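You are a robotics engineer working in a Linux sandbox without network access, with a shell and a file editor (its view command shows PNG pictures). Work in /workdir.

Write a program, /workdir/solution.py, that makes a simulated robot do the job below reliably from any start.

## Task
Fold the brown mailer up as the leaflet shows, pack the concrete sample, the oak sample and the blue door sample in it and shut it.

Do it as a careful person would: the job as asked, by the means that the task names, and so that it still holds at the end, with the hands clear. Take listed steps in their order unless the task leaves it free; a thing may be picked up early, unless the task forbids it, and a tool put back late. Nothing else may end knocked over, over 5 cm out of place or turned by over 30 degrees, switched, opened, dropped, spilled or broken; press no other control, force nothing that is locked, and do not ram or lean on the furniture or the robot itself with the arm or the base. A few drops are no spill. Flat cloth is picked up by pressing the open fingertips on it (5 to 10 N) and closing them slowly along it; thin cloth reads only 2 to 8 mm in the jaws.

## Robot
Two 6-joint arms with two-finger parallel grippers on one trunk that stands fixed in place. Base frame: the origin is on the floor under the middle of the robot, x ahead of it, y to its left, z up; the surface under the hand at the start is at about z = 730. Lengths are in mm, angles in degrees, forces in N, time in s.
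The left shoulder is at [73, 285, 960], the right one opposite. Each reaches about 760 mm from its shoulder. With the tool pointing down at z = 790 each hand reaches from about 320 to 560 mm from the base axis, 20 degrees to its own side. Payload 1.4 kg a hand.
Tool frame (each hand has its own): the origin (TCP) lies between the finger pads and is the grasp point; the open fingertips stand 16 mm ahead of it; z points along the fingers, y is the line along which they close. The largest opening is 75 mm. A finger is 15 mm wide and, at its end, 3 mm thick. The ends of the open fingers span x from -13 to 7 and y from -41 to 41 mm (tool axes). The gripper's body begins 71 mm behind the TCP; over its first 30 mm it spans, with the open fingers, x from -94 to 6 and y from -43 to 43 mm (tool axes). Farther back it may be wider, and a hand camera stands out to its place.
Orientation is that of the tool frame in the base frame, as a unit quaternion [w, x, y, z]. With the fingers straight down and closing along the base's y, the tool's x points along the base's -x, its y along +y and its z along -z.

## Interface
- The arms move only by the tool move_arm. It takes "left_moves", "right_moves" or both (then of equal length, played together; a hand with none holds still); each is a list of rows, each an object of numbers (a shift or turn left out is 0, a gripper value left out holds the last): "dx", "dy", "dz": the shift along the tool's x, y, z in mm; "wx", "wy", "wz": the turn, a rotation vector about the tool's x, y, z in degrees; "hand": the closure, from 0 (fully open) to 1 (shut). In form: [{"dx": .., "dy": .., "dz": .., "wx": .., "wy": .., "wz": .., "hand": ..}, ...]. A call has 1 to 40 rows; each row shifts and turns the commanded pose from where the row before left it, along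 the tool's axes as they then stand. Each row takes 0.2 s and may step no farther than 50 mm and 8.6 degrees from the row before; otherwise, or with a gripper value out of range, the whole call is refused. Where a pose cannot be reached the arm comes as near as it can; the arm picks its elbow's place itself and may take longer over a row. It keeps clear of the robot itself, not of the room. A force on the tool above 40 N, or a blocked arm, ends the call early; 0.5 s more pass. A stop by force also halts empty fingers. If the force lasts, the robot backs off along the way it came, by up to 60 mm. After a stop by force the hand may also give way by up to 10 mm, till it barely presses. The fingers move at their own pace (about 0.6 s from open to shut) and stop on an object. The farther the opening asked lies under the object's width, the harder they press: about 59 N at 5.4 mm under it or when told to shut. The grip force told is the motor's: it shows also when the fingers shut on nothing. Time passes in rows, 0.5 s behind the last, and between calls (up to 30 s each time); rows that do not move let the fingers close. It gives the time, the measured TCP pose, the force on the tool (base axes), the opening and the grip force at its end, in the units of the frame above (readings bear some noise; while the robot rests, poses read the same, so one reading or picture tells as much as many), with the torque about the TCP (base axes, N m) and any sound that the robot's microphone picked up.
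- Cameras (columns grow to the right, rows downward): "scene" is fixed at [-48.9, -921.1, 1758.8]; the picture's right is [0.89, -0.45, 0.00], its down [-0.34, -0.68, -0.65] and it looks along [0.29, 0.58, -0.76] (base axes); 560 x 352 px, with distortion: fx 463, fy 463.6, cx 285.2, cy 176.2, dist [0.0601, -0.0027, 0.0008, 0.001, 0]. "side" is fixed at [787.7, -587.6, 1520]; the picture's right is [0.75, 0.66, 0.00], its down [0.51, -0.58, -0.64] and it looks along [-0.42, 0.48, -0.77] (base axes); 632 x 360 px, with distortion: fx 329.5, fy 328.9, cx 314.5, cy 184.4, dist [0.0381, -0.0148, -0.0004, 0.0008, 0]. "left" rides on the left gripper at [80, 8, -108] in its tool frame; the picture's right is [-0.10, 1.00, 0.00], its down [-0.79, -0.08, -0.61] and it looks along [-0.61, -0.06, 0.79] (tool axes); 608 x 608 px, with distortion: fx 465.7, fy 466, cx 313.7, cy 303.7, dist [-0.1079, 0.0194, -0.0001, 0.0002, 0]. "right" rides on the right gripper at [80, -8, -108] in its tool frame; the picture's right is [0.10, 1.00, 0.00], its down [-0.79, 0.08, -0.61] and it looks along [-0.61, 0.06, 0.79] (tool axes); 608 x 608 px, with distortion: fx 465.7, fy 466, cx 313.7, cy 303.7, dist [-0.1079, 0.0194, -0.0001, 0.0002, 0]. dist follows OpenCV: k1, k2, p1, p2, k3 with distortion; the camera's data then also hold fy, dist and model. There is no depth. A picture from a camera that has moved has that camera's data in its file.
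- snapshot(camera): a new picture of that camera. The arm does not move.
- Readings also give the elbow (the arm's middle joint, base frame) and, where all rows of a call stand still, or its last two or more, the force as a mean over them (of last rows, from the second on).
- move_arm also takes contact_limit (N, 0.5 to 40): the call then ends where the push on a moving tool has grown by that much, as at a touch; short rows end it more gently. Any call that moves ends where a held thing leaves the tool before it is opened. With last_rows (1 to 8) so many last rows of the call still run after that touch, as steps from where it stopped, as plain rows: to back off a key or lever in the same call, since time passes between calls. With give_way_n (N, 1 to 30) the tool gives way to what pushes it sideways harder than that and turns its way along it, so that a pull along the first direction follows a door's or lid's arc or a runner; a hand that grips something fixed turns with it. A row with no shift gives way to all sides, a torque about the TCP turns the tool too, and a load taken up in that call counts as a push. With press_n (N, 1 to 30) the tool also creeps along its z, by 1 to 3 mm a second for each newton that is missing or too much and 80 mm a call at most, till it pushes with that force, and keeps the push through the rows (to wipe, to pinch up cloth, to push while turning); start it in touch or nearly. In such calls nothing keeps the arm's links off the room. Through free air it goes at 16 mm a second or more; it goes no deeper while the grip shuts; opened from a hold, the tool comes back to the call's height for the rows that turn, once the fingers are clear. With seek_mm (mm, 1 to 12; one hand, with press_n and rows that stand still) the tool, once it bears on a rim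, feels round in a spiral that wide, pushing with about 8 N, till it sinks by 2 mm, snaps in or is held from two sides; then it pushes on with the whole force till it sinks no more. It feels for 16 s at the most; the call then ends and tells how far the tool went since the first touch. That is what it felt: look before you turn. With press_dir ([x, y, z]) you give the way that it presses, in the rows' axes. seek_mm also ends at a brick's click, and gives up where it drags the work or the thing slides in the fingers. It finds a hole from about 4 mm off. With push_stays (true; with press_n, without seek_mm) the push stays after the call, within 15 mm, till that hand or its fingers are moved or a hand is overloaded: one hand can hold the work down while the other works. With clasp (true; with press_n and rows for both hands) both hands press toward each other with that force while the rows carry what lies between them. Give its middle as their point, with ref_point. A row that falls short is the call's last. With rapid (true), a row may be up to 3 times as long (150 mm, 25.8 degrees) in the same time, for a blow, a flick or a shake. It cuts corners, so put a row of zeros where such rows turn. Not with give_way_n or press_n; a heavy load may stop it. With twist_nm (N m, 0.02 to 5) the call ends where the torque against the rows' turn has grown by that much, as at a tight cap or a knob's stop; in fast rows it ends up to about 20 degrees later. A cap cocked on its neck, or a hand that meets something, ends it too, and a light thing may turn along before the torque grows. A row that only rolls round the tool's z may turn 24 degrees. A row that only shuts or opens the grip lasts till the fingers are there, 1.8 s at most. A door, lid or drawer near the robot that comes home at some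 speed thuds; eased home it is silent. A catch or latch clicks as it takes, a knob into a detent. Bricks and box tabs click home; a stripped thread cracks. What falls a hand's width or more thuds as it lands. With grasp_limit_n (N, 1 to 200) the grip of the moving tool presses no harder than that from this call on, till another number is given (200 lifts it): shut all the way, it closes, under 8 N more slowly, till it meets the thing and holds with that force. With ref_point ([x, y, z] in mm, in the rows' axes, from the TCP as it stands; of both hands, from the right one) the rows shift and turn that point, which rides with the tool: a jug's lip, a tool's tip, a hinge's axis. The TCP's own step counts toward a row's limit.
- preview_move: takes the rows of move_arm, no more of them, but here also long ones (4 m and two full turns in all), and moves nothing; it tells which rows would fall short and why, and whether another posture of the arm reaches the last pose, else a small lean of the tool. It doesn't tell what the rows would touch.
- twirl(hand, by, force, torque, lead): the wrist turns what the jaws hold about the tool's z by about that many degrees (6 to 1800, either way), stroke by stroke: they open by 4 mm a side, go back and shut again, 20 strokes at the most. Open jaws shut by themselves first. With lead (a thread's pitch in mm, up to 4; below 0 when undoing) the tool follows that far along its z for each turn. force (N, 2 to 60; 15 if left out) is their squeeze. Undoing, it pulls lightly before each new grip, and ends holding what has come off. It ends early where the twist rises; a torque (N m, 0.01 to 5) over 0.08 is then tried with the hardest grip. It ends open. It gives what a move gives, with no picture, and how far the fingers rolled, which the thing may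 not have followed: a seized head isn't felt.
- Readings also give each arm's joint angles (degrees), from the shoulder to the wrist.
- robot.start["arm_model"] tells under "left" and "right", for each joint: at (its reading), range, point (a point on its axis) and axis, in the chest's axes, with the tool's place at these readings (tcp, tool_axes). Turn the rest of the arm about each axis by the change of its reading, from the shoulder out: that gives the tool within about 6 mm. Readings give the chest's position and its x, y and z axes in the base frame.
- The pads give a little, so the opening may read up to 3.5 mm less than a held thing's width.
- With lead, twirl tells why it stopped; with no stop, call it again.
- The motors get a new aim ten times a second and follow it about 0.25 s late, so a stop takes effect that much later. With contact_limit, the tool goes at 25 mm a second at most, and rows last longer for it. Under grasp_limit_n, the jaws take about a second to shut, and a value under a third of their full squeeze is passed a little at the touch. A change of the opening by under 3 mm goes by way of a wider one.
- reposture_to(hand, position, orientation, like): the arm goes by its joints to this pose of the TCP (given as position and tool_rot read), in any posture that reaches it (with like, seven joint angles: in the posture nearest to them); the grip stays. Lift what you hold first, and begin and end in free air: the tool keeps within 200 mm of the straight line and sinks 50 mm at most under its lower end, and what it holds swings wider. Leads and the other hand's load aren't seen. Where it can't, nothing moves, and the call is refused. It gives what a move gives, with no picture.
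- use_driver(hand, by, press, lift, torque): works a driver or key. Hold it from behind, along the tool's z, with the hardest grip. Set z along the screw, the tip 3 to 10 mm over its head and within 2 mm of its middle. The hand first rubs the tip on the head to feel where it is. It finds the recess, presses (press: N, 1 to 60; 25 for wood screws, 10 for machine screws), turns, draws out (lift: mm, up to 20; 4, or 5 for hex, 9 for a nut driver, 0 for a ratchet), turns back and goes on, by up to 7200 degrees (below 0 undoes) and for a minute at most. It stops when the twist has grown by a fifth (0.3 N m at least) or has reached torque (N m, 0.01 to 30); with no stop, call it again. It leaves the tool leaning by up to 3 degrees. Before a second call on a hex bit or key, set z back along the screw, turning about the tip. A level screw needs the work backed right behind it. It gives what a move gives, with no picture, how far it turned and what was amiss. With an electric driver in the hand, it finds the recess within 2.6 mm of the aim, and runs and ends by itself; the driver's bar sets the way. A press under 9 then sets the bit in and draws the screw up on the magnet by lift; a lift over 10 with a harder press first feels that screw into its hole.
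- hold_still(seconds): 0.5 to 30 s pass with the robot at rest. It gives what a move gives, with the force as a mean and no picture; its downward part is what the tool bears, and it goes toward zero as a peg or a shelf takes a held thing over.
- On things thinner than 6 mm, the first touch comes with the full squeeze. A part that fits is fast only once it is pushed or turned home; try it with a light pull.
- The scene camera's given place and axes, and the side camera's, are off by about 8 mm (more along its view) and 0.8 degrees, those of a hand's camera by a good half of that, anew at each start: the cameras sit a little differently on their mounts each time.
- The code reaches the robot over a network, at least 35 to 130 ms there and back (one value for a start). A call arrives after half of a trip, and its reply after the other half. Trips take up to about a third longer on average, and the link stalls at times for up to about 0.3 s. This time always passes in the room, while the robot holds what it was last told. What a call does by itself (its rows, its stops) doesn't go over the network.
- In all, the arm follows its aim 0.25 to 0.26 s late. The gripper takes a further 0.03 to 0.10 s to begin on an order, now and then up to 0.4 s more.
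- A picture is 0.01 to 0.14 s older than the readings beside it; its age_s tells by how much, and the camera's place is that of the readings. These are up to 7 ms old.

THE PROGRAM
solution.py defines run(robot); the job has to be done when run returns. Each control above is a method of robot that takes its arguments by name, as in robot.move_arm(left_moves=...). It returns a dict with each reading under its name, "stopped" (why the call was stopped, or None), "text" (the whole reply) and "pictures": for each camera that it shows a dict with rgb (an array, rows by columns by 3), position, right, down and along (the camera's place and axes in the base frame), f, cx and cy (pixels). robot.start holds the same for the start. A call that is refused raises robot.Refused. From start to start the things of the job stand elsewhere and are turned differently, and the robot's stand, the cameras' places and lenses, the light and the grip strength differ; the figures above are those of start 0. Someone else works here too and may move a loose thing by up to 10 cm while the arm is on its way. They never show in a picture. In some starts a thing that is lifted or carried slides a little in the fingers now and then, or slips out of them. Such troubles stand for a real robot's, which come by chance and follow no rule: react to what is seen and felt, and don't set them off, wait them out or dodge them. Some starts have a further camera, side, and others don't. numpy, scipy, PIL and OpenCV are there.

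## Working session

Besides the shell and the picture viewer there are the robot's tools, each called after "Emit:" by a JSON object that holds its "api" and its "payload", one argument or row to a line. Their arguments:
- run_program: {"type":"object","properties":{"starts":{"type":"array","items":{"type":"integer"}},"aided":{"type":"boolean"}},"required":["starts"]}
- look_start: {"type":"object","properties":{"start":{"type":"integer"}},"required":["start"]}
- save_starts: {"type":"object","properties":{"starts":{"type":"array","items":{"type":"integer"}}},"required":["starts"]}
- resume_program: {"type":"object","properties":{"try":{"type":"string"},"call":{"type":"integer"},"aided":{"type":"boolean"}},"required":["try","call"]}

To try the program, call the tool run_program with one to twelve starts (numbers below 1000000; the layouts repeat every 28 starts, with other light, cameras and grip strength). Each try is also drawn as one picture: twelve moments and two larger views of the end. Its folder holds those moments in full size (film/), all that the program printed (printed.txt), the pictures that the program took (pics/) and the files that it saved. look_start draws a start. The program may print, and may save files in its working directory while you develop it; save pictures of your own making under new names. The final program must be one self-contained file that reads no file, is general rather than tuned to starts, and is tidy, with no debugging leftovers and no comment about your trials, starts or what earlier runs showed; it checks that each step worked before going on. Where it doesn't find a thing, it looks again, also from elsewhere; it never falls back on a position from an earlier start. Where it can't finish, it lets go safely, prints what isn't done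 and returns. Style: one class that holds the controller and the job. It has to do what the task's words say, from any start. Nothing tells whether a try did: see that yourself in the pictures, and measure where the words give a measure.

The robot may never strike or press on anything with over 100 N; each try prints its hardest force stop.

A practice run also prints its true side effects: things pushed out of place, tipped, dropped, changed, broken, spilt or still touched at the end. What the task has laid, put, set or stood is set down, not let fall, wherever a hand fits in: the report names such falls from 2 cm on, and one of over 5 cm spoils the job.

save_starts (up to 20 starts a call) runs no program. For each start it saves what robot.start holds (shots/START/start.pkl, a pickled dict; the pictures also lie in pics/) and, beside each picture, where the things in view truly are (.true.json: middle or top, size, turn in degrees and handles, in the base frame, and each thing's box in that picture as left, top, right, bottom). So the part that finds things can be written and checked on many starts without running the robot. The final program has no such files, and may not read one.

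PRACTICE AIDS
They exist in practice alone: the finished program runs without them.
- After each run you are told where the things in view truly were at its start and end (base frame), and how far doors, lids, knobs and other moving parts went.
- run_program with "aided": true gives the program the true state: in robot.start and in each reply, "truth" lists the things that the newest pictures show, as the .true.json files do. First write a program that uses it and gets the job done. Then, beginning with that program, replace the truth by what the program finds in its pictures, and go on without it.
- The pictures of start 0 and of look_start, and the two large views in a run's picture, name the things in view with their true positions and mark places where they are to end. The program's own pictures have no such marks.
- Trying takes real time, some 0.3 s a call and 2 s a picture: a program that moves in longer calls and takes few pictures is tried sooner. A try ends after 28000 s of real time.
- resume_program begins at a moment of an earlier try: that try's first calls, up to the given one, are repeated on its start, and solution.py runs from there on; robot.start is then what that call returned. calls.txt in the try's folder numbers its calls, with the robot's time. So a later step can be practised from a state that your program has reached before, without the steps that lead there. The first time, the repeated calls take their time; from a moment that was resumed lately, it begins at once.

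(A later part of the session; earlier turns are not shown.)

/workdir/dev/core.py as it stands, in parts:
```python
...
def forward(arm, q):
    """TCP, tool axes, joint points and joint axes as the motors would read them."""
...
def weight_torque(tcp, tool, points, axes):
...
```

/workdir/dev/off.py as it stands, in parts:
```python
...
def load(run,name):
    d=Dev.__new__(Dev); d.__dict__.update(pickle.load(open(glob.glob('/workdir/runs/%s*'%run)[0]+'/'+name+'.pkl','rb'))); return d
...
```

```bash
cd /workdir/dev; cat see.py devx.py build.py off.py
```

```text
# ---- seeing
def ramp(value, zero, one):
    return np.clip((value - zero) / (one - zero), 0, 1)


def read_colours(cam):
    """Add to a picture how much each pixel looks like the green mat, like card, like grey and like blue."""
    rgb = cv2.GaussianBlur(cam["rgb"].astype(np.float32), (0, 0), 0.7)
    level = np.log(rgb + 8)
    red, blue = level[..., 0] - level[..., 1], level[..., 2] - level[..., 1]
    green = (red < -0.06) & (blue < -0.05) & (rgb[..., 1] > 35)
    usual = [np.median(v[green]) for v in (red, blue, rgb[..., 1])] if green.sum() > 2000 else (-0.11, -0.24, 90)
    red, blue, light = red - usual[0], blue - usual[1], rgb[..., 1] / usual[2]
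    mat = ramp(red + 0.6 * blue, 0.15, 0.10) * ramp(blue, 0.16, 0.10)
    card, deep = ramp(red - blue, 0.17, 0.25) * (1 - mat), ramp(blue - red, 0.24, 0.34)
    return dict(cam, mat=mat, card=card, blue=deep, grey=(1 - mat) * (1 - card) * (1 - deep) * ramp(light, 0.5, 0.7),
                redness=rgb[..., 0] - 0.75 * rgb[..., 1])


def paint(shape, polygons):
    mask = np.zeros(shape, np.uint8)
    for polygon in polygons:
        cv2.fillPoly(mask, [np.rint(np.clip(polygon, -3000, 3000) * 8).astype(np.int32)], 1, shift=3)
    return mask


def grow(mask, radius):
    return cv2.dilate(mask, cv2.getStructuringElement(cv2.MORPH_ELLIPSE, (2 * radius + 1,) * 2))


def box_mask(cam, outlines):
    return paint(cam["mat"].shape, np.split(project(cam, outlines), OUTLINE_ENDS))


def sample_mask(cam, pose, grown=(0, 0)):
    corners = project(cam, sample_corners(pose, grown)).astype(np.float32)
    return paint(cam["mat"].shape, [cv2.convexHull(corners)[:, 0]])


# A map of the table: its cells' size and their middles in the base frame.
CELL = 5.0
MAP = np.stack(np.meshgrid(np.arange(-100, 1000, CELL), np.arange(-800, 650, CELL)), -1)


def cells(points):
    return (np.asarray(points)[..., :2] - MAP[0, 0]) / CELL


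def at_cells(chart, points):
    column, row = np.moveaxis(cells(points), -1, 0)
    return map_coordinates(chart, [row, column], order=1)


def chart(cam, layer, z=TABLE):
    """A layer of a picture, laid on the map."""
    pixels = project(cam, np.dstack([MAP, np.full(MAP.shape[:2], z)])).astype(np.float32)
    return cv2.remap(layer.astype(np.float32), pixels[..., 0], pixels[..., 1], cv2.INTER_LINEAR)


def stencil(polygons, heading, radius):
    turn = rot(EZ, heading)[:2, :2]
    return paint((2 * radius + 1,) * 2, [polygon[:, :2] @ turn.T / CELL + radius for polygon in polygons])


def match(layer, mask):
    return cv2.filter2D(layer, -1, mask / np.float32(mask.sum()), borderType=cv2.BORDER_CONSTANT)


def search_blank(cams, headings, bias):
    """The pose in which the flat blank covers the most card amid the most mat, and how well it does, up to 2."""
    layer = sum(chart(cam, cam["card"] - cam["mat"]) for cam in cams) / len(cams)
    found = []
    for heading in headings:
        inside = stencil(OUTLINES.values(), heading, 76)
        score = match(layer, inside) - match(layer, grow(inside, 7) - inside) + bias
        found.append((score.max(), *MAP.reshape(-1, 2)[score.argmax()], heading))
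    best = max(found)
    return np.array(best[1:]), best[0]


def find_edges(cam, pixel, normal, reach):
    """Where the picture passes from card to mat along each normal, and whether it does."""
    offsets = np.arange(-reach - 4, reach + 4.01, 0.5)
    line = pixel[:, None] + normal[:, None] * offsets[None, :, None]
    card, mat, red = (map_coordinates(cam[layer], [line[..., 1], line[..., 0]], order=1, cval=np.nan)
                      for layer in ("card", "mat", "redness"))
    drop = red[:, 6:-10] - red[:, 10:-6]
    drop = np.where((card[:, :-16] > 0.5) & (mat[:, 16:] > 0.3) & np.isfinite(drop), drop, 0)
    offsets = offsets[8:-8]
    best = np.argmax(drop * np.exp(-0.5 * (offsets / reach) ** 2), 1)
    rows = np.arange(len(best))
    found = (drop[rows, best] > 5) & (best > 0) & (best < len(offsets) - 1)
    best = np.clip(best, 1, len(offsets) - 2)
    before, peak, after = drop[rows, best - 1], drop[rows, best], drop[rows, best + 1]
    fine = np.clip(0.5 * (before - after) / np.minimum(before - 2 * peak + after, -1e-6), -0.5, 0.5)
    return pixel + normal * (offsets[best] + 0.5 * fine)[:, None], found


def edge_normals(cam, points, ahead):
    pixel = project(cam, points)
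    along = project(cam, ahead) - pixel
    return pixel, along[:, ::-1] * [-1, 1] / np.maximum(np.linalg.norm(along, axis=1), 1e-9)[:, None]


def jacobian(function, x, step=0.01):
    value = function(x)
    return value, np.column_stack([(function(x + d) - value) / step for d in np.eye(len(x)) * step])


def robust_fit(miss, x, spread, scale):
    """Least squares that gives outliers little say and holds x near zero. Gives x and the information on it."""
    prior = np.diag((2 * scale / spread) ** 2)
    for _ in range(3):
        error, jac = jacobian(miss, x)
        weight = 1 / (1 + (error / scale) ** 2)
        information = jac.T @ (jac * weight[:, None])
        x = x - np.linalg.solve(information + prior, jac.T @ (weight * error) + prior @ x)
    return x, information


def climb(score, x, steps, scales):
    """Raise a score by trying steps of falling size along each axis."""
    x, best = np.array(x, float), score(x)
    for scale in scales:
        for _ in range(12):
            start = best
            for step in np.diag(steps) * scale:
                for trial in (x + step, x - step):
                    value = score(trial)
                    if value > best:
                        x, best = trial, value
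                        break
            if best == start:
                break
    return x, best


def place_camera(cam, pose, spread):
    """Fit a camera's place to the flat blank lying at a pose. Gives the camera, its information and the match."""
    turn, shift = box_frame(pose)
    near = -0.25 * (np.linalg.norm(MAP - pose[:2], axis=2) / 100) ** 2
    seems = search_blank([cam], pose[2] + np.arange(-8, 9, 2), near)[0]
    cam = moved(cam, np.r_[0, 0, pose[2] - seems[2], (pose - seems)[:2], 0], box_frame(seems)[1])
    points, outward = RIM @ turn.T + shift, RIM_NORMALS @ turn.T
    x = np.zeros(6)
    for reach in (24, 16, 10, 6, 4, 3, 3):
        pixel, normal = edge_normals(moved(cam, x), points, points + cross(outward, EZ))
        normal *= np.sign(((project(moved(cam, x), points + outward) - pixel) * normal).sum(1))[:, None]
        target, found = find_edges(cam, pixel, normal, reach)
        if found.sum() < 20:
            return cam, None, 0

        def miss(x):
            return ((project(moved(cam, x), points[found]) - target[found]) * normal[found]).sum(1)

        x, information = robust_fit(miss, x, np.repeat(spread, 3), max(reach / 5, 0.5))
    return moved(cam, x), information, int((np.abs(miss(x)) < 1).sum())


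def shrunk(cam, layer, about):
    """A camera with pixels about 2 mm wide at a point, and a layer of its picture in square mm."""
    size = np.linalg.norm(cam["at"] - about) / cam["f"][0]
    by = max(round(2.2 / size), 1)
    layer = cv2.resize(layer, None, fx=1 / by, fy=1 / by, interpolation=cv2.INTER_AREA) * np.float32(by * size) ** 2
    return dict(cam, mat=layer, f=cam["f"] / by, c=(cam["c"] + 0.5) / by - 0.5), layer.astype(np.float32)


def total(layer, mask):
    return cv2.mean(layer, mask)[0] * cv2.countNonZero(mask)


def rough_box(cams, pose, folds, former):
    """Fit the box's outline to the card in the pictures. The creases in former may still be at those angles."""
    views = [shrunk(cam, cam["card"] - cam["mat"], box_frame(pose)[1]) for cam in cams]
    hoped = np.array([folds[name] for name in former])

    def score(x):
        outlines = placed(OUTLINES, x[:3], {**folds, **dict(zip(former, x[3:]))})
        return sum(total(layer, box_mask(cam, outlines)) for cam, layer in views) - 4 * np.abs(x[3:] - hoped).sum()

    steps = np.r_[2, 2, 0.7, np.full(len(former), 2)]
    seeds = [np.r_[pose, hoped + (list(former.values()) - hoped) * u] for u in ((0, 0.5, 1) if former else (0,))]
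    x = max((climb(score, seed, steps, (12, 6, 3)) for seed in seeds), key=lambda result: result[1])[0]
    x = climb(score, x, steps, (2, 1))[0]
    return x[:3], {**folds, **dict(zip(former, x[3:]))}


def box_edges(cam, pose, folds, reach):
    """The box's edges that stand against the mat: which they are, their card face, and where and how they show."""
    edges = placed(EDGES, pose, folds)
    mask = box_mask(cam, placed(OUTLINES, pose, folds))
    pixel, normal = edge_normals(cam, edges[:, 0], edges[:, 1])
    index, normal = np.tile(np.arange(len(edges)), 2), np.vstack([normal, -normal])
    across = ((project(cam, edges[:, 2]) - pixel)[index] * normal).sum(1)
    outside, inside = (map_coordinates(mask, (pixel[index] + normal * by).T[::-1], order=0) for by in (2, -2))
    keep = (outside == 0) & (inside == 1)
    target, found = find_edges(cam, (pixel[index] + normal * np.abs(across)[:, None])[keep], normal[keep], reach)
    return index[keep][found], np.sign(across)[keep][found, None], target[found], normal[keep][found]


def fine_box(cams, pose, folds, loose):
    """Fit the box's pose and all its creases to its edges. Gives them, and how many edge points agree."""
    names = list(folds)
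    spread = np.r_[6, 6, 3, [5.0 if name in loose else 1.2 for name in names], np.repeat([c["doubt"] for c in cams], 3)]
    x = np.zeros(len(spread))

    def state(x):
        turns = x[3 + len(names):].reshape(-1, 3)
        return (pose + x[:3], {name: folds[name] + by for name, by in zip(names, x[3:])},
                [moved(cam, np.r_[turn, 0, 0, 0]) for cam, turn in zip(cams, turns)])

    def miss(x):
        *box, views = state(x)
        edges = placed(EDGES, *box)
        return np.concatenate([((project(cam, edges[i, 0] + face * (edges[i, 2] - edges[i, 0])) - target) * normal).sum(1)
                               for cam, (i, face, target, normal) in zip(views, seen)])

    for reach in (7, 4, 3):
        *box, views = state(x)
        seen = [box_edges(cam, *box, reach) for cam in views]
        x = robust_fit(miss, x, spread, reach / 4)[0]
    return *state(x)[:2], int((np.abs(miss(x)) < 1.2).sum())


def misfit(cam, pose, folds, margin):
    """The shares of the box's area that lie on mat, and that card beside it has, in a picture."""
    mask = box_mask(cam, placed(OUTLINES, pose, folds))
    area = max(total(cam["card"], mask) + total(cam["mat"], mask), 500)
    wider = grow(mask, margin)
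    return total(cam["mat"], 1 - grow(1 - mask, margin)) / area, total(cam["card"], grow(wider, 3 * margin) - wider) / area


def sample_layers(cam, colour, box):
    """How much each pixel speaks for a sample of a colour, and how much it looks like what lies round one."""
    ground = np.maximum(cam["mat"], cam["card"] * grow(box_mask(cam, placed(OUTLINES, *box)), 2))
    others = sum(cam[other] for other in ("card", "blue") if other != colour)
    return np.clip(np.maximum(cam[colour], 0.4 * cam["grey"]) * (1 - ground) - ground - others, -1, 1), ground


def fit_sample(cams, colour, box, pose):
    """Fit a sample's outline to the pictures. Gives its pose and, up to 1, how well it shows in the best of them."""
    layers = [sample_layers(cam, colour, box) for cam in cams]
    pose = climb(lambda x: sum(total(own, sample_mask(cam, x)) for cam, (own, _) in zip(cams, layers)),
                 pose, np.array([1, 1, 1.5]), (8, 4, 2, 1, 0.5))[0]
    shows = []
    for cam, (own, ground) in zip(cams, layers):
        ring = sample_mask(cam, pose, (12, 12)) - sample_mask(cam, pose, (4, 4))
        whole = (np.abs(project(cam, sample_corners(pose)) / own.shape[::-1] - 0.5) < 0.5).all()
        shows.append(whole * max(cv2.mean(own, sample_mask(cam, pose))[0], 0) * cv2.mean(ground, ring)[0])
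    return pose, max(shows)


def search_sample(cams, colour, box, allowed):
    """The likeliest places of a sample, the best first, each with how well it shows."""
    charts = [[chart(cam, layer, TABLE + 14) for layer in sample_layers(cam, colour, box)] for cam in cams]
    headings, scores = np.arange(0, 180, 15), []
    for heading in headings:
        inside = stencil([SAMPLE[:4]], heading, 16)
        ring = grow(inside, 5) - grow(inside, 2)
        scores.append(sum((np.maximum(match(own, inside), 0) * match(ground, ring)) ** 2 for own, ground in charts))
    best, found = np.max(scores, 0) * allowed, []
    for _ in range(3):
        row, column = np.unravel_index(best.argmax(), best.shape)
        if best[row, column] < 0.04:
            break
        found.append(fit_sample(cams, colour, box, [*MAP[row, column], headings[np.argmax(scores, 0)[row, column]]]))
        best[np.linalg.norm(MAP - MAP[row, column], axis=2) < 50] = 0
    return sorted(found, key=lambda place: -place[1])




import pickle, time, os, traceback
np.set_printoptions(suppress=True, linewidth=250, precision=1)
SHORT = {'front wall': 'front', 'back wall': 'back', 'lid': 'lid', 'tuck flap': 'tuck'}
for _s in ('left', 'right'):
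    for _a, _b in (('front ear', 'front ear'), ('back ear', 'back ear'), ('outer wall', 'outer'), ('wall top', 'top'), ('inner wall', 'inner'), ('lid wing', 'wing')):
        SHORT[_s + ' ' + _a] = _s + ' ' + _b
ABBR = lambda k: k.replace('left ', 'L').replace('right ', 'R').replace('front ear', 'fe').replace('back ear', 'be').replace('outer', 'o').replace('inner', 'i').replace('wing', 'w').replace('top', 't')
def slim(c): return {**{k: c[k] for k in ('at', 'axes', 'f', 'c', 'dist')}, 'png': cv2.imencode('.png', c['rgb'])[1]}
def fat(c): return read_colours(dict(c, rgb=cv2.imdecode(c['png'], 1)))
class Halt(Exception): pass


class Dev(MailerJob):
    cheat = False; stop = None; nlook = 0; tf = {}; things = {}; _a = {}

    def log(s, *a):
        with open('log.txt', 'a') as f: print('%.0f' % s.now['time'], *a, file=f)

    def absorb(s):
        tr = s.now.get('truth', [])
        s.tf = {**s.tf, **{SHORT[t['name'][13:]]: t['now'] for t in tr if t['name'][13:] in SHORT}}
        s.things = {**s.things, **{t['name']: t for t in tr}}

    def thing(s, name): return next((t for k, t in s.things.items() if k.startswith(name)), None)

    def tbox(s):
        t = s.things.get('brown mailer')
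        if t: return np.array([t['centre'][0], t['centre'][1], (t['yaw'] + 270) % 360 - 180])

    def boxoff(s):
        if s.tbox() is None: return np.zeros(3)
        d = s.tbox() - s.box; return np.r_[rot(EZ, s.box[2])[:2, :2].T @ d[:2], wrap(d[2])]

    def picture(s, camera):
        c = super().picture(camera); s.absorb(); return c

    def play(s, paths, openings=None, carrying=False, **o):
        try: super().play(paths, openings, carrying, **o)
        finally: s.note(traceback.extract_stack()[-4:-1], list(paths))

    def wait(s, t): super().wait(t); s.note([], [])

    def note(s, st, hands):
        s.absorb(); f = lambda v: '(%.0f %.0f %.0f)' % tuple(v); R, t = box_frame(s.box)
        o = ['   ' + '>'.join(x.name for x in st[-3:] if x.name not in ('stroke', '<lambda>', 'achieve'))]
        for h in hands:
            tip = s.tip_at(h, s.joints(h))[0]
            o += [h[0] + f(R.T @ (tip - t)), 'e' + f(R.T @ (tip - s.tip_pose(h)[0])), 'F' + f(R.T @ s.now[h + '_contact_force']), 'w%.0f' % s.now[h + '_grip_width']]
        a = {ABBR(k): round(v) for k, v in s.tf.items()}; ch = {k: v for k, v in a.items() if v != s._a.get(k, 0)}; s._a = a
        d = s.boxoff()
        if abs(d - s.__dict__.get('_d', 0)).max() > 1.2: o += ['box' + f(d)]; s._d = d
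        if s.things.get('brown mailer', {}).get('tilt', 0) > 0: o += ['tilt%d' % s.things['brown mailer']['tilt']]
        s.log(*o, ' '.join('%s=%d' % kv for kv in ch.items()), s.now.get('stopped') or '', *[l for l in s.now['text'].split('\n') if 'heard' in l])

    def keep(s, cams, hoped):
        s.nlook += 1
        pickle.dump(dict(cams=[slim(c) for c in cams], hoped=hoped, box=s.box, folds=s.folds, former=s.former, tbox=s.tbox(), tf=s.tf,
                         backdrop={h: np.packbits(v) if np.ndim(v) else 0 for h, v in s.backdrop.items()}), open('look%02d.pkl' % s.nlook, 'wb'))

    def compare(s, agree, hoped):
        e = {k: s.folds[k] - v for k, v in s.tf.items()}
        s.log('LOOK', s.nlook, s.box, 'off', s.boxoff(), 'n', agree, ' '.join('%s=%.0f%+.0f' % (ABBR(k), s.tf[k], v) for k, v in e.items() if abs(v) > 3 or k in hoped))
        if s.cheat:
            s.folds = s.former = {**s.folds, **s.tf}
            if abs(s.boxoff()).max() > 8: s.box = s.tbox(); s.log('CHEAT box')

    def soff(s, name, p):
        t = s.thing(name)
        return '' if not t else '%.0f,%.0f/%.0f' % (*(p[:2] - np.array(t['centre'][:2])), wrap(2 * (p[2] - t['yaw'] - 90)) / 2)

    def keep_samples(s, cams, found):
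        s.log('SAMPLES', *['| %s %s %s' % (n, s.soff(n, f[0][0]) if f else '', ' '.join('%.2f' % x[1] for x in f)) for n, f in found.items()])
        pickle.dump(dict(cams=[slim(c) for c in cams], box=s.box, folds=s.folds, things=s.things), open('samples%04d.pkl' % s.now['time'], 'wb'))

    def log_sample(s, name, shows, cam): s.log('close', name, s.samples[name], s.soff(name, s.samples[name]), '%.2f' % shows)

    def keep_inside(s):
        c = s.view('left'); pickle.dump(dict(cams=[slim(c)], box=s.box, folds=s.folds, things=s.things), open('inside%04d.pkl' % s.now['time'], 'wb'))
        s.log('inside', s.inside())

    def inside(s):
        if s.tbox() is None: return ''
        R, t = box_frame(s.tbox())
        return ' '.join('%s%s/%.0f/%d' % (n[:3], R.T @ (x['centre'] - t), wrap(2 * (x['yaw'] + 90 - s.tbox()[2])) / 2, x['tilt']) for n in SLOTS for x in [s.thing(n)] if x)

    def mark(s, name):
        s.wait(.5); d = {k: v for k, v in s.__dict__.items() if k not in ('robot', 'now', 'stop', 'cheat')}; d['_t'] = s.now['time']
        pickle.dump(d, open(name + '.pkl', 'wb')); s.log('MARK', name, s._a)
        if name == s.stop: raise Halt

    def go(s, *stages):
        try:
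            for f in stages: f()
        except Halt: pass
        except Exception: print(traceback.format_exc()[-900:])
        print('t%.0f' % s.now['time'], {k: v for k, v in s._a.items() if v})


def resume(robot):
    import base64, zlib
    d = Dev.__new__(Dev); d.__dict__.update(pickle.loads(zlib.decompress(base64.b64decode(STATE)))); d.robot = robot; d.now = dict(robot.start)
    return d
import sys,base64,zlib,os,pickle,re,glob
os.chdir('/workdir/dev')
src=''.join(open(f).read() for f in ['core.py','model.py','see.py','plan.py','ctl.py','job.py'])
if sys.argv[1]=='final':
    src=''.join(l for l in src.splitlines(True) if not l.rstrip().endswith('# dev'))+'\n\ndef run(robot):\n    MailerJob(robot).work()\n'
else: src+=open('devx.py').read()+open(sys.argv[1]).read()
if len(sys.argv)>2:
    run=glob.glob('/workdir/runs/%s*'%sys.argv[2])[0]; raw=open(run+'/'+sys.argv[3]+'.pkl','rb').read()
    src+='\nSTATE=%r\n'%base64.b64encode(zlib.compress(raw)).decode()
    t=pickle.loads(raw)['_t']; L=open(run+'/calls.txt').read().split('\n')
    print(run.split('/')[-1],t,[l[:60] for l in L if re.search(r'\b%s\b'%re.escape('%.1f'%t),l)])
compile(src,'s','exec'); open('/workdir/solution.py','w').write(src)
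import pickle,glob
exec(''.join(open('/workdir/dev/'+f).read() for f in ['core.py','model.py','see.py','plan.py','ctl.py','job.py','devx.py']))
Dev.log=lambda s,*a:print(*a)
def load(run,name):
    d=Dev.__new__(Dev); d.__dict__.update(pickle.load(open(glob.glob('/workdir/runs/%s*'%run)[0]+'/'+name+'.pkl','rb'))); return d
def fresh(s):
    class R: start=pickle.load(open(f'/workdir/shots/{s}/start.pkl','rb'))
    return Dev(R)
```

```bash
cd /workdir/dev; cat x.py; cat > c.py <<'E'
exec(open('/workdir/dev/off.py').read())
for s in (5,7):
    arms,data=pickle.load(open(f'/workdir/runs/064_start{s}/fric.pkl','rb'))
    print(s,len(data))
    for hand,q0,path,q1 in data[:45]:
        path=np.array(path); 
        last=path[-1]-(path[-2] if len(path)>1 else q0)
        tq=weight_torque(*forward(arms[hand],q1))
        print(hand[0],len(path),'err',np.round(q1-path[-1],2).tolist(),'last',np.round(last,1).tolist(),'tot',np.round(path[-1]-q0,0).tolist(), 'tq',np.round(tq[1:4],1).tolist())
E
python c.py | head -100
```

```text
ERR={125: [[-0.1036, 0.5946, 0.1017, 0.8461, -1.0322, 1.3606, -0.3093, -0.4152, -0.0223, 0.6875, -0.58, 1.7191, -0.0208, -1.3183, 0.0029, 6.3686, -0.068, -2.9528, 0.0, 0.034, 0.0213, 0.2993, 0.4737, 0.0993], [-0.0565, -0.2168, 0.4427, -0.7915, 0.3868, 2.3759, 0.1351, 0.1721, 0.0747, -2.8339, -0.8446, -3.8069, -0.2199, -0.7311, -0.0016, -0.8046, -0.0791, 1.3847, 0.0, 0.0355, 0.0171, 0.3286, 0.4833, 0.1025]], 159: [[0.2128, -0.3508, -0.0063, 0.9928, 1.4461, 4.1798, -0.3285, 0.2314, -0.0889, -7.1079, 0.793, 3.1364, -0.145, -0.0531, -0.0059, 1.2654, -0.3378, -1.2783, 0.0, 0.0306, 0.0194, 0.3564, 0.4659, 0.1005], [0.0591, -0.333, 0.3972, 2.7021, -0.7048, -2.274, 0.1574, 0.1158, -0.1173, -2.1774, 2.1663, 0.1746, -0.196, -0.6254, 0.0016, 14.5501, 2.9053, -6.7953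, 0.0, 0.0397, 0.0198, 0.3326, 0.4963, 0.1007]], -49: [[0.1929, 0.3449, 0.1445, -2.4843, 0.1403, -2.4169, 0.0845, -0.3245, 0.0806, -2.4951, -2.0039, 1.3599, 0.2237, -0.9939, -0.0052, -4.0053, 1.1277, 1.3982, 0.0, 0.0301, 0.0256, 0.3756, 0.5477, 0.1002], [0.18, -0.8071, 0.3629, -5.8004, -1.213, -0.4115, -0.0755, -0.2469, 0.1234, -2.2336, -3.6032, 1.49, -0.0878, 0.1113, 0.005, -20.139, -2.413, 5.3205, 0.0, 0.0332, 0.0214, 0.2278, 0.488, 0.104]], 330: [[0.0589, -0.6627, 0.3087, -0.0993, 0.2162, 4.0255, 0.0438, -0.4272, -0.0824, 0.5794, 0.4064, -9.3645, 0.0729, -0.4433, -0.0016, 1.9596, 1.1651, -4.0414, 0.0, 0.029, 0.0277, 0.4281, 0.5054, 0.1004], [0.0961, 0.4583, 0.4334, 0.7117, -0.472, -0.8684, 0.105, 0.2548, -0.1087, -3.3336, 3.614, 0.8961, -0.11, -0.9828, 0.0026, 5.9018, 0.8681, -0.8749, 0.0, 0.0301, 0.0142, 0.2168, 0.1423, 0.1]], 338: [[-0.1763, 0.4509, 0.724, -4.1909, -1.2894, 0.0772, 0.2288, 0.3402, 0.0681, -3.8393, -3.9241, 5.7235, -0.2426, -0.9667, 0.0048, -10.3553, 4.4268, 0.5582, 0.0, 0.0347, 0.0187, 0.3078, 0.2782, 0.1008], [-0.1684, -0.284, 0.9525, -0.5655, 1.5703, 0.9539, 0.1755, -0.679, 0.0315, 0.5214, 0.5479, -3.1867, 0.1823, -1.018, -0.0046, 0.1798, 8.74, -1.5105, 0.0, 0.0411, 0.0187, 0.3269, 0.5234, 0.0998]], 1222: [[0.3951, 0.1615, 0.5778, 2.1878, -0.4064, -2.4004, -0.2461, 0.1097, 0.0205, -0.4119, 1.2615, 4.3118, 0.3533, -1.0237, -0.0108, 13.0067, -1.1791, -2.2263, 0.0, 0.0202, 0.0235, 0.4045, 0.5265, 0.1049], [0.4299, -0.18, 0.9771, -1.3708, 2.4252, 0.1159, -0.0106, 0.0655, -0.1322, -2.1963, 4.3246, 1.513, 0.1038, -1.0771, 0.012, -2.0961, 1.7686, -0.116, 0.0, 0.0368, 0.0207, 0.4024, 0.4124, 0.1002]]}

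def run(robot):
    d = Dev(robot); d.cheat = True; data = []
    e = ERR[min(ERR, key=lambda k: abs(k - robot.start['pictures']['scene']['position'][0]))]
    for h, v in zip(HANDS, e): d.arms[h]['error'] = np.array(v); d.synchronise(h, d.joints(h))
    d.park(); d.picture('scene'); d.box = d.tbox(); rng = np.random.default_rng(0)
    def rec(h, path, **o):
        q0 = d.joints(h); d.play({h: path}, 0.0); data.append((h, q0, np.array(path), d.joints(h)))
    for h in HANDS:
        for k in range(14):
            while True:
                pose = (rng.uniform((330, -380 if h == 'right' else -200, 800), (540, 0 if h == 'right' else 150, 860)), leaning(rng.uniform(-10, 50), rng.uniform(-50, 50), rng.uniform(90, 270)), NO_PUSH)
                if d.ease(h, pose) > 10: break
            rec(h, d.route(h, d.solve(h, pose)[0]))
            for j in range(3):
                pose = (pose[0] + rng.normal(0, [12, 12, 8][j], 3), pose[1], NO_PUSH); rec(h, d.tip_path(h, [pose], 10))
        d.park([h])
    pickle.dump((d.arms, data), open('fric.pkl', 'wb'))
    sg = 1
    for force, lean, step in ((6, 0, 12), (6, 0, 12), (3, 0, 12), (14, 0, 12), (24, 0, 12), (6, 0, 35), (6, 0, 4), (6, 15, 12), (6, 35, 12), (14, 35, 12), (6, 50, 12)):
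        b = d.tbox(); d.box = b; R, t = box_frame(b); p = R @ [70, 0, 5] + t; v = np.array([0, 60. * sg, 0]); sg = -sg
        out = unit(np.r_[p[:2] - [60, -300], 0]); tool = tool_axes(out * np.sin(np.radians(lean)) - EZ * np.cos(np.radians(lean)), -out)
        try:
            d.press_on({'right': (p, tool)}, force, 40); a = d.tip_at('right', d.joints('right'))[0]
            d.stroke('right', [(p + v * .1, tool, force * (.5 * unit(v) - EZ)), (p + v, tool, force * (.5 * unit(v) - EZ))], step=step); c = d.tip_at('right', d.joints('right'))[0]
            R, t = box_frame(d.tbox()); print(force, lean, step, 'tip %.0f card %.0f turn %.0f' % ((c - a)[1], (R @ [70, 0, 5] + t - p)[1], d.tbox()[2] - b[2]), end=' | ')
            d.lift_off(['right'], 40)
        except Setback as e: print(e)
5 112
l 10 err [0.08, -0.49, 0.74, -0.47, -0.01, 0.08] last [1.5, 5.7, -0.6, -4.1, 5.6, -2.2] tot [16.0, 57.0, -6.0, -41.0, 56.0, -22.0] tq [10.4, 4.5, 0.3]
l 4 err [-0.11, -0.27, 0.52, -0.68, -0.04, -0.56] last [0.8, 0.0, 0.9, 0.0, 0.1, 1.2] tot [3.0, 0.0, 3.0, 0.0, 0.0, 5.0] tq [10.2, 4.3, 0.2]
l 2 err [-0.07, -0.1, 0.2, -0.51, -0.12, -0.48] last [0.7, 0.5, -0.5, 0.8, 0.0, 1.1] tot [2.0, 1.0, -1.0, 2.0, 0.0, 3.0] tq [10.2, 4.2, 0.2]
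l 1 err [0.2, 0.03, 0.12, -0.04, -0.07, 0.1] last [-0.9, -0.9, 2.2, -2.0, 0.1, -1.0] tot [-1.0, -1.0, 2.0, -2.0, 0.0, -1.0] tq [10.1, 4.2, 0.2]
l 8 err [-0.13, 0.13, 0.11, 0.25, 0.13, -0.25] last [-2.7, -0.9, -1.0, -1.6, -5.1, 0.2] tot [-22.0, -8.0, -8.0, -12.0, -41.0, 2.0] tq [10.6, 5.4, 0.9]
l 1 err [0.09, -0.29, 0.71, -0.64, 0.3, 0.07] last [-0.6, 0.4, -2.0, 1.0, -0.5, -0.4] tot [-1.0, 0.0, -2.0, 1.0, -0.0, -0.0] tq [10.7, 5.5, 0.9]
l 2 err [-0.09, 0.04, 0.18, -0.32, 0.05, -0.32] last [0.3, -1.0, 0.5, 0.5, 0.2, 0.3] tot [1.0, -2.0, 0.0, 2.0, 0.0, 1.0] tq [10.5, 5.5, 0.9]
l 2 err [-0.05, -0.49, 1.0, -0.72, -0.03, -0.35] last [0.1, 1.5, -4.0, 2.5, 0.0, 0.1] tot [0.0, 3.0, -8.0, 5.0, 0.0, 0.0] tq [10.9, 5.6, 0.9]
l 13 err [-0.11, 0.06, -0.22, 0.56, -0.1, -0.02] last [0.8, -0.6, 2.6, -3.1, 0.2, 7.4] tot [10.0, -7.0, 32.0, -39.0, 3.0, 96.0] tq [9.5, 5.0, 1.2]
l 3 err [-0.14, -0.19, 0.39, -0.46, -0.03, 0.12] last [-1.2, 0.2, -0.6, 0.3, -0.9, -0.8] tot [-3.0, 0.0, -1.0, 0.0, -2.0, -3.0] tq [9.6, 5.1, 1.2]
l 2 err [-0.14, -0.17, 0.31, -0.24, -0.27, -0.2] last [0.7, -1.5, 1.3, 0.2, 0.5, 0.5] tot [1.0, -3.0, 2.0, 1.0, 1.0, 1.0] tq [9.2, 5.1, 1.2]
l 2 err [-0.09, -0.13, 0.33, 0.0, -0.23, -0.26] last [0.3, -1.1, 1.3, -0.2, 0.2, 0.2] tot [1.0, -2.0, 2.0, -0.0, 1.0, 1.0] tq [9.0, 5.1, 1.2]
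l 13 err [-0.02, -0.34, 0.32, -0.27, 0.22, 0.2] last [-0.0, 2.4, -4.6, 3.4, -1.8, -6.8] tot [-0.0, 32.0, -60.0, 44.0, -23.0, -88.0] tq [12.6, 5.7, 0.9]
l 1 err [0.06, -0.0, 0.3, -0.06, 0.26, 0.09] last [0.1, -1.8, 4.5, -2.4, -0.2, -0.1] tot [0.0, -2.0, 5.0, -2.0, -0.0, -0.0] tq [12.4, 5.6, 0.9]
l 3 err [0.2, -0.47, 0.8, -0.77, 0.27, 0.46] last [-0.9, 0.4, -1.3, 1.1, -0.4, -0.8] tot [-3.0, 1.0, -4.0, 3.0, -2.0, -2.0] tq [12.5, 5.6, 0.9]
l 2 err [-0.0, -0.2, 1.08, -0.66, -0.03, -0.12] last [0.6, -2.2, 3.6, -1.5, 0.3, 0.5] tot [1.0, -4.0, 7.0, -2.0, 0.0, 1.0] tq [12.1, 5.6, 0.9]
l 17 err [0.05, 0.23, -0.98, 0.59, -0.09, -0.14] last [-0.3, 0.4, -1.4, 1.9, 1.6, 6.7] tot [-5.0, 7.0, -24.0, 33.0, 27.0, 115.0] tq [12.4, 5.3, 0.5]
l 3 err [-0.11, 0.43, -1.03, 0.7, -0.14, -0.4] last [0.5, 0.8, -0.4, -0.3, 0.1, 0.5] tot [1.0, 2.0, 0.0, -2.0, 0.0, 2.0] tq [12.5, 5.3, 0.5]
l 2 err [-0.09, 0.5, -0.68, 0.55, 0.03, 0.02] last [-0.6, 1.1, -3.9, 2.7, -0.1, -0.6] tot [-1.0, 1.0, -6.0, 4.0, -0.0, -1.0] tq [12.6, 5.3, 0.5]
l 2 err [-0.19, 0.27, -0.88, 0.74, 0.12, 0.01] last [-0.4, -3.1, 6.1, -3.2, -0.1, -0.4] tot [-1.0, -8.0, 15.0, -8.0, -0.0, -1.0] tq [12.2, 5.4, 0.5]
l 17 err [-0.11, 0.28, -0.02, 0.14, -0.1, -0.02] last [1.1, -1.0, 2.9, -3.7, 0.3, -6.2] tot [19.0, -17.0, 50.0, -63.0, 5.0, -105.0] tq [10.6, 5.2, 1.1]
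l 1 err [0.03, -0.22, 0.13, 0.18, 0.14, 0.14] last [-0.2, 0.2, 1.0, -1.7, -0.1, -0.2] tot [-0.0, 0.0, 1.0, -2.0, -0.0, -0.0] tq [10.6, 5.2, 1.1]
l 2 err [-0.1, -0.15, 0.13, -0.23, -0.12, -0.29] last [1.1, 0.1, -0.8, 0.9, 0.7, 0.8] tot [2.0, 0.0, -2.0, 2.0, 1.0, 1.0] tq [10.6, 5.2, 1.1]
l 2 err [-0.07, 0.06, -0.02, 0.27, 0.17, 0.09] last [-0.5, -0.6, 1.3, -0.7, -0.4, -0.4] tot [-1.0, -1.0, 2.0, -1.0, -1.0, -0.0] tq [10.5, 5.2, 1.1]
l 17 err [-0.24, 0.27, -0.05, 0.06, 0.06, -0.58] last [-1.7, -1.6, 2.9, -0.9, -0.5, 6.0] tot [-30.0, -28.0, 49.0, -16.0, -9.0, 101.0] tq [5.8, 3.9, 1.1]
l 2 err [-0.4, 0.24, 0.05, -0.27, -0.49, -0.57] last [0.9, -1.1, -0.9, 2.2, 0.6, 0.7] tot [2.0, -3.0, -2.0, 4.0, 1.0, 2.0] tq [5.8, 4.1, 1.1]
l 2 err [-0.29, -0.2, -0.37, 0.65, -0.51, -0.52] last [0.1, 0.8, 0.7, -1.6, 0.1, 0.1] tot [1.0, 1.0, 1.0, -3.0, 1.0, 1.0] tq [5.8, 4.0, 1.1]
l 2 err [-0.35, -0.13, -0.27, 0.5, -0.49, -0.49] last [0.2, 1.1, 0.7, -1.8, 0.1, 0.2] tot [1.0, 2.0, 2.0, -4.0, 1.0, 1.0] tq [5.8, 3.7, 1.1]
l 13 err [0.2, 0.25, -1.07, 0.73, -0.22, 0.24] last [2.6, 2.4, -5.7, 4.5, 2.0, -4.4] tot [34.0, 31.0, -74.0, 59.0, 26.0, -57.0] tq [11.1, 5.4, 0.7]
l 3 err [0.11, 0.4, -0.33, 0.05, -0.05, 0.2] last [-0.9, -0.3, -0.3, 0.0, -0.4, -1.0] tot [-3.0, -1.0, 0.0, -1.0, -1.0, -3.0] tq [11.1, 5.4, 0.7]
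l 2 err [-0.05, 0.02, -0.05, 0.12, -0.14, 0.24] last [-0.4, -1.3, 1.8, -0.7, -0.2, -0.4] tot [-1.0, -3.0, 4.0, -2.0, -0.0, -1.0] tq [10.8, 5.4, 0.7]
l 2 err [0.05, -0.1, -0.12, 0.26, -0.07, 0.28] last [-0.2, 0.8, 0.1, -1.0, -0.1, -0.2] tot [-0.0, 1.0, 0.0, -2.0, -0.0, -1.0] tq [10.9, 5.4, 0.7]
l 8 err [0.14, 0.07, 0.73, -0.7, 0.2, -0.29] last [-5.3, -3.5, 6.5, -3.7, -7.1, 0.5] tot [-43.0, -28.0, 52.0, -30.0, -57.0, 4.0] tq [6.8, 4.6, 0.9]
l 3 err [-0.19, -0.22, -0.05, 0.64, -0.28, -0.56] last [1.4, 0.9, 0.4, -1.7, 0.7, 1.3] tot [4.0, 2.0, 1.0, -5.0, 2.0, 4.0] tq [7.0, 4.5, 0.9]
l 2 err [-0.16, -0.16, -0.14, 0.29, -0.06, -0.29] last [-0.3, 1.4, -1.5, 0.2, -0.2, -0.3] tot [-0.0, 3.0, -3.0, -0.0, -0.0, -0.0] tq [7.3, 4.5, 0.9]
l 2 err [-0.05, 0.14, -0.1, 0.22, -0.12, -0.4] last [0.4, 1.7, -1.9, 0.1, 0.2, 0.4] tot [1.0, 4.0, -4.0, -0.0, 1.0, 1.0] tq [7.8, 4.5, 0.9]
l 12 err [0.1, -0.05, -0.24, 0.29, -0.12, -0.0] last [2.5, 1.0, -3.3, 4.2, 1.0, -4.9] tot [30.0, 12.0, -39.0, 50.0, 12.0, -58.0] tq [9.8, 5.1, 0.4]
l 2 err [0.09, 0.29, -0.38, 0.27, -0.09, 0.08] last [-0.5, -1.8, 2.7, -0.8, -0.1, -0.4] tot [-1.0, -4.0, 6.0, -2.0, -0.0, -1.0] tq [9.3, 5.0, 0.4]
l 4 err [0.09, -0.28, 0.24, -0.04, 0.09, 0.08] last [-0.5, 1.4, -2.8, 1.4, -0.1, -0.5] tot [-2.0, 5.0, -10.0, 5.0, -0.0, -2.0] tq [10.0, 5.1, 0.4]
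l 1 err [-0.06, 0.03, -0.06, 0.31, 0.02, -0.16] last [-0.3, -0.7, 1.5, -0.6, -0.1, -0.3] tot [-0.0, -1.0, 1.0, -1.0, -0.0, -0.0] tq [9.9, 5.1, 0.4]
l 18 err [0.01, -1.23, 2.07, -0.93, -0.31, -0.37] last [-0.2, 1.2, -1.8, 0.5, 1.1, 7.0] tot [-3.0, 21.0, -33.0, 8.0, 20.0, 126.0] tq [11.9, 5.3, 0.5]
l 3 err [-0.14, -0.63, 0.89, -0.4, -0.35, -0.42] last [0.6, -0.1, 1.5, -1.3, 0.1, 0.6] tot [2.0, 1.0, 3.0, -3.0, 1.0, 2.0] tq [11.9, 5.3, 0.5]
l 3 err [-0.09, -0.03, -0.31, 0.35, -0.1, -0.07] last [-0.9, -0.1, 1.4, -1.5, -0.2, -0.9] tot [-3.0, 0.0, 4.0, -4.0, -0.0, -2.0] tq [11.9, 5.3, 0.5]
l 2 err [-0.2, 0.39, -1.09, 0.62, -0.29, -0.37] last [0.9, 0.8, -0.6, 0.0, 0.2, 0.9] tot [2.0, 2.0, -1.0, -0.0, 0.0, 2.0] tq [12.0, 5.3, 0.5]
l 20 err [-0.01, -0.21, 0.27, -0.06, -0.19, 0.08] last [0.3, 0.1, 0.3, 1.1, 1.5, -5.9] tot [6.0, 2.0, 7.0, 21.0, 31.0, -117.0] tq [11.2, 4.3, -0.3]
7 112
l 10 err [-0.01, -0.29, 0.33, -0.33, -0.34, 0.05] last [1.4, 5.8, -0.7, -4.1, 5.5, -3.0] tot [14.0, 58.0, -7.0, -40.0, 55.0, -30.0] tq [10.6, 4.5, 0.3]
l 4 err [-0.07, 0.06, 0.11, -0.41, -0.24, -0.37] last [0.8, -0.0, 1.0, -0.0, 0.1, 1.2] tot [3.0, 0.0, 4.0, -0.0, 1.0, 5.0] tq [10.3, 4.2, 0.2]
l 2 err [-0.09, -0.16, 0.33, -0.61, -0.26, -0.38] last [0.7, 0.5, -0.4, 0.8, 0.1, 1.1] tot [1.0, 1.0, -1.0, 2.0, 0.0, 3.0] tq [10.3, 4.2, 0.2]
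l 1 err [-0.02, -0.01, 0.23, -0.32, -0.18, -0.18] last [-0.9, -0.9, 2.1, -1.9, 0.2, -1.1] tot [-1.0, -1.0, 2.0, -2.0, 0.0, -1.0] tq [10.2, 4.2, 0.2]
l 8 err [0.15, 0.05, 0.22, 0.03, 0.45, -0.2] last [-2.6, -0.8, -1.2, -1.3, -5.2, 0.4] tot [-21.0, -7.0, -10.0, -10.0, -41.0, 3.0] tq [10.8, 5.4, 0.9]
l 1 err [0.13, -0.22, 0.33, -0.51, 0.21, -0.0] last [-0.8, 0.5, -2.2, 1.3, -0.8, -0.4] tot [-1.0, 1.0, -2.0, 1.0, -1.0, -0.0] tq [10.9, 5.5, 0.9]
l 2 err [-0.04, -0.18, 0.49, -0.8, -0.05, -0.19] last [0.3, -1.0, 0.5, 0.5, 0.2, 0.3] tot [1.0, -2.0, 1.0, 1.0, 0.0, 1.0] tq [10.7, 5.5, 0.9]
l 2 err [-0.04, -0.51, 1.02, -0.91, -0.15, -0.25] last [0.1, 1.6, -4.2, 2.6, 0.1, 0.1] tot [0.0, 3.0, -9.0, 6.0, 0.0, 0.0] tq [11.1, 5.6, 0.9]
l 13 err [0.11, 0.09, 0.07, -0.02, 0.08, -0.15] last [0.7, -0.7, 2.7, -3.1, 0.2, 7.3] tot [9.0, -8.0, 34.0, -40.0, 2.0, 95.0] tq [9.6, 5.0, 1.2]
l 3 err [0.09, -0.08, -0.05, -0.2, 0.22, 0.1] last [-1.2, 0.2, -0.7, 0.4, -0.8, -0.8] tot [-4.0, 0.0, -2.0, 1.0, -3.0, -2.0] tq [9.8, 5.1, 1.2]
l 2 err [0.11, 0.23, -0.08, -0.13, 0.08, -0.2] last [0.6, -1.4, 1.4, 0.1, 0.5, 0.5] tot [1.0, -3.0, 3.0, 0.0, 1.0, 1.0] tq [9.5, 5.1, 1.2]
l 2 err [0.1, 0.28, -0.24, 0.21, 0.04, -0.23] last [0.3, -1.1, 1.3, -0.2, 0.2, 0.2] tot [1.0, -2.0, 3.0, -0.0, 0.0, 1.0] tq [9.2, 5.0, 1.2]
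l 13 err [0.07, 0.21, -0.75, 0.45, 0.11, 0.09] last [-0.0, 2.6, -4.9, 3.6, -1.8, -6.8] tot [-0.0, 33.0, -64.0, 47.0, -23.0, -88.0] tq [12.8, 5.6, 0.8]
l 1 err [-0.04, 0.36, -0.64, 0.6, 0.05, 0.09] last [0.0, -2.8, 6.4, -3.6, -0.1, 0.0] tot [0.0, -3.0, 6.0, -4.0, -0.0, 0.0] tq [12.6, 5.6, 0.8]
l 3 err [0.04, 0.52, -1.0, 0.58, 0.03, 0.1] last [-0.9, 0.5, -1.6, 1.3, -0.4, -0.8] tot [-3.0, 1.0, -4.0, 3.0, -1.0, -2.0] tq [12.7, 5.6, 0.8]
l 2 err [-0.04, 0.49, -0.74, 0.58, -0.15, -0.06] last [0.6, -2.5, 4.2, -1.8, 0.3, 0.5] tot [1.0, -6.0, 10.0, -4.0, 1.0, 1.0] tq [12.3, 5.6, 0.8]
l 15 err [-0.09, 0.35, -0.22, -0.03, -0.35, -0.38] last [-1.1, -2.8, 5.8, -4.5, 0.2, 6.7] tot [-16.0, -42.0, 88.0, -68.0, 3.0, 100.0] tq [6.3, 4.0, 1.2]
l 3 err [-0.1, 0.18, -0.29, 0.32, -0.2, -0.07] last [-1.0, -0.6, 1.3, -0.6, -0.8, -0.7] tot [-3.0, -2.0, 4.0, -2.0, -2.0, -2.0] tq [5.9, 3.9, 1.2]
l 3 err [-0.0, 0.1, -0.18, 0.14, -0.19, -0.02] last [-0.1, 1.7, -1.5, -0.2, -0.1, -0.1] tot [-0.0, 5.0, -4.0, -1.0, -0.0, -0.0] tq [6.5, 3.8, 1.2]
l 1 err [0.0, 0.17, -0.31, 0.05, -0.04, 0.12] last [-1.6, -0.6, 0.3, 0.5, -1.1, -1.0] tot [-2.0, -1.0, 0.0, 0.0, -1.0, -1.0] tq [6.5, 3.8, 1.2]
l 16 err [-0.07, -0.22, 0.29, -0.48, -0.22, 0.01] last [2.2, 1.5, -3.2, 2.0, 2.0, -5.5] tot [34.0, 25.0, -50.0, 33.0, 33.0, -89.0] tq [10.7, 5.2, 1.1]
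l 1 err [-0.01, -0.21, 0.05, -0.08, -0.06, -0.02] last [-0.3, 0.7, 0.6, -1.0, -0.0, -0.3] tot [-0.0, 1.0, 1.0, -1.0, -0.0, -0.0] tq [10.7, 5.2, 1.1]
l 2 err [-0.02, -0.03, 0.16, -0.57, -0.13, -0.22] last [1.1, 0.1, -0.7, 0.9, 0.7, 0.8] tot [2.0, 0.0, -1.0, 2.0, 2.0, 2.0] tq [10.8, 5.2, 1.1]
l 2 err [0.1, -0.01, -0.0, 0.11, 0.07, 0.15] last [-0.5, -0.7, 1.3, -0.7, -0.4, -0.4] tot [-1.0, -1.0, 2.0, -1.0, -1.0, -1.0] tq [10.6, 5.2, 1.1]
l 17 err [-0.05, 0.09, -0.39, 0.42, 0.01, -0.35] last [-1.7, -1.6, 2.9, -0.9, -0.5, 6.0] tot [-29.0, -28.0, 49.0, -16.0, -9.0, 102.0] tq [6.0, 3.9, 1.0]
l 2 err [0.01, 0.25, -0.26, 0.07, -0.25, -0.41] last [0.9, -1.1, -0.8, 2.1, 0.6, 0.7] tot [2.0, -2.0, -1.0, 4.0, 1.0, 2.0] tq [6.0, 4.1, 1.0]
l 2 err [-0.03, -0.02, -0.36, 0.52, -0.03, -0.12] last [0.1, 0.8, 0.7, -1.5, 0.0, 0.1] tot [0.0, 1.0, 2.0, -3.0, 0.0, 1.0] tq [6.0, 4.0, 1.0]
l 2 err [-0.02, 0.15, -0.44, 0.57, -0.08, -0.03] last [0.2, 1.1, 0.7, -1.8, 0.1, 0.2] tot [0.0, 2.0, 2.0, -4.0, 0.0, 0.0] tq [6.0, 3.7, 1.0]
l 13 err [-0.02, -0.01, -0.24, 0.03, 0.01, 0.14] last [2.6, 2.4, -5.7, 4.5, 2.0, -4.5] tot [33.0, 31.0, -74.0, 58.0, 26.0, -58.0] tq [11.2, 5.4, 0.7]
l 3 err [-0.08, 0.36, -0.39, 0.1, 0.1, 0.04] last [-0.9, -0.3, -0.4, 0.1, -0.4, -1.0] tot [-3.0, -1.0, -1.0, 0.0, -1.0, -3.0] tq [11.2, 5.4, 0.7]
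l 2 err [-0.03, 0.31, -0.41, 0.24, 0.12, 0.17] last [-0.4, -1.3, 1.8, -0.7, -0.2, -0.4] tot [-1.0, -3.0, 4.0, -2.0, -0.0, -1.0] tq [10.9, 5.4, 0.7]
l 2 err [-0.02, -0.01, -0.32, 0.34, 0.1, 0.12] last [-0.2, 0.8, 0.0, -0.9, -0.1, -0.2] tot [-0.0, 1.0, 1.0, -2.0, -0.0, -1.0] tq [11.0, 5.4, 0.7]
l 8 err [0.08, 0.11, -0.32, 0.4, 0.41, -0.21] last [-5.3, -3.5, 6.4, -3.5, -7.1, 0.6] tot [-42.0, -28.0, 52.0, -29.0, -57.0, 5.0] tq [7.1, 4.7, 0.8]
l 3 err [-0.18, -0.02, -0.4, 0.49, -0.31, -0.3] last [1.3, 0.9, 0.4, -1.7, 0.7, 1.2] tot [4.0, 2.0, 2.0, -5.0, 2.0, 4.0] tq [7.2, 4.5, 0.9]
l 2 err [0.03, 0.07, -0.31, 0.24, 0.01, 0.05] last [-0.3, 1.3, -1.6, 0.3, -0.2, -0.3] tot [-0.0, 3.0, -3.0, 0.0, -0.0, -0.0] tq [7.6, 4.5, 0.9]
l 2 err [-0.04, 0.01, -0.28, 0.24, -0.25, -0.13] last [0.4, 1.7, -1.9, 0.1, 0.2, 0.4] tot [1.0, 3.0, -4.0, -0.0, 0.0, 1.0] tq [8.0, 4.6, 0.9]
l 12 err [-0.15, 0.07, -0.15, -0.02, -0.3, 0.16] last [2.5, 1.1, -3.3, 4.2, 1.0, -4.9] tot [29.0, 13.0, -39.0, 50.0, 12.0, -59.0] tq [10.0, 5.0, 0.3]
l 2 err [0.05, 0.26, -0.36, 0.27, -0.27, 0.25] last [-0.5, -1.8, 2.8, -0.9, -0.1, -0.5] tot [-1.0, -4.0, 6.0, -2.0, 0.0, -1.0] tq [9.5, 5.0, 0.3]
l 4 err [-0.05, 0.09, -0.4, 0.08, -0.1, 0.05] last [-0.4, 1.5, -2.9, 1.5, -0.1, -0.4] tot [-2.0, 5.0, -11.0, 5.0, -0.0, -2.0] tq [10.2, 5.1, 0.3]
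l 1 err [-0.09, 0.44, -0.67, 0.46, -0.06, 0.01] last [-0.2, -1.1, 2.2, -0.8, 0.1, -0.3] tot [-0.0, -1.0, 2.0, -1.0, 0.0, -0.0] tq [10.1, 5.0, 0.3]
l 18 err [-0.06, 0.39, -0.99, 0.43, -0.23, -0.37] last [-0.2, 1.3, -2.1, 0.6, 1.1, 7.0] tot [-3.0, 22.0, -37.0, 10.0, 20.0, 126.0] tq [12.3, 5.3, 0.5]
l 3 err [-0.05, 0.73, -1.18, 0.62, -0.27, -0.36] last [0.5, -0.3, 1.9, -1.5, 0.1, 0.5] tot [2.0, -2.0, 7.0, -5.0, 1.0, 2.0] tq [12.2, 5.3, 0.4]
l 3 err [-0.01, 0.63, -1.16, 0.78, -0.0, -0.11] last [-0.9, -0.2, 1.5, -1.5, -0.2, -0.9] tot [-3.0, -2.0, 6.0, -5.0, -0.0, -2.0] tq [12.1, 5.2, 0.4]
l 2 err [-0.07, 0.12, -0.61, 0.43, -0.3, -0.47] last [0.9, 0.8, -0.6, 0.1, 0.2, 0.9] tot [2.0, 1.0, 0.0, -1.0, 0.0, 2.0] tq [12.2, 5.2, 0.4]
l 20 err [-0.01, 0.19, -0.75, 0.51, -0.32, 0.2] last [0.3, 0.1, 0.4, 1.0, 1.6, -5.9] tot [5.0, 2.0, 8.0, 20.0, 32.0, -117.0] tq [11.4, 4.4, -0.3]
```

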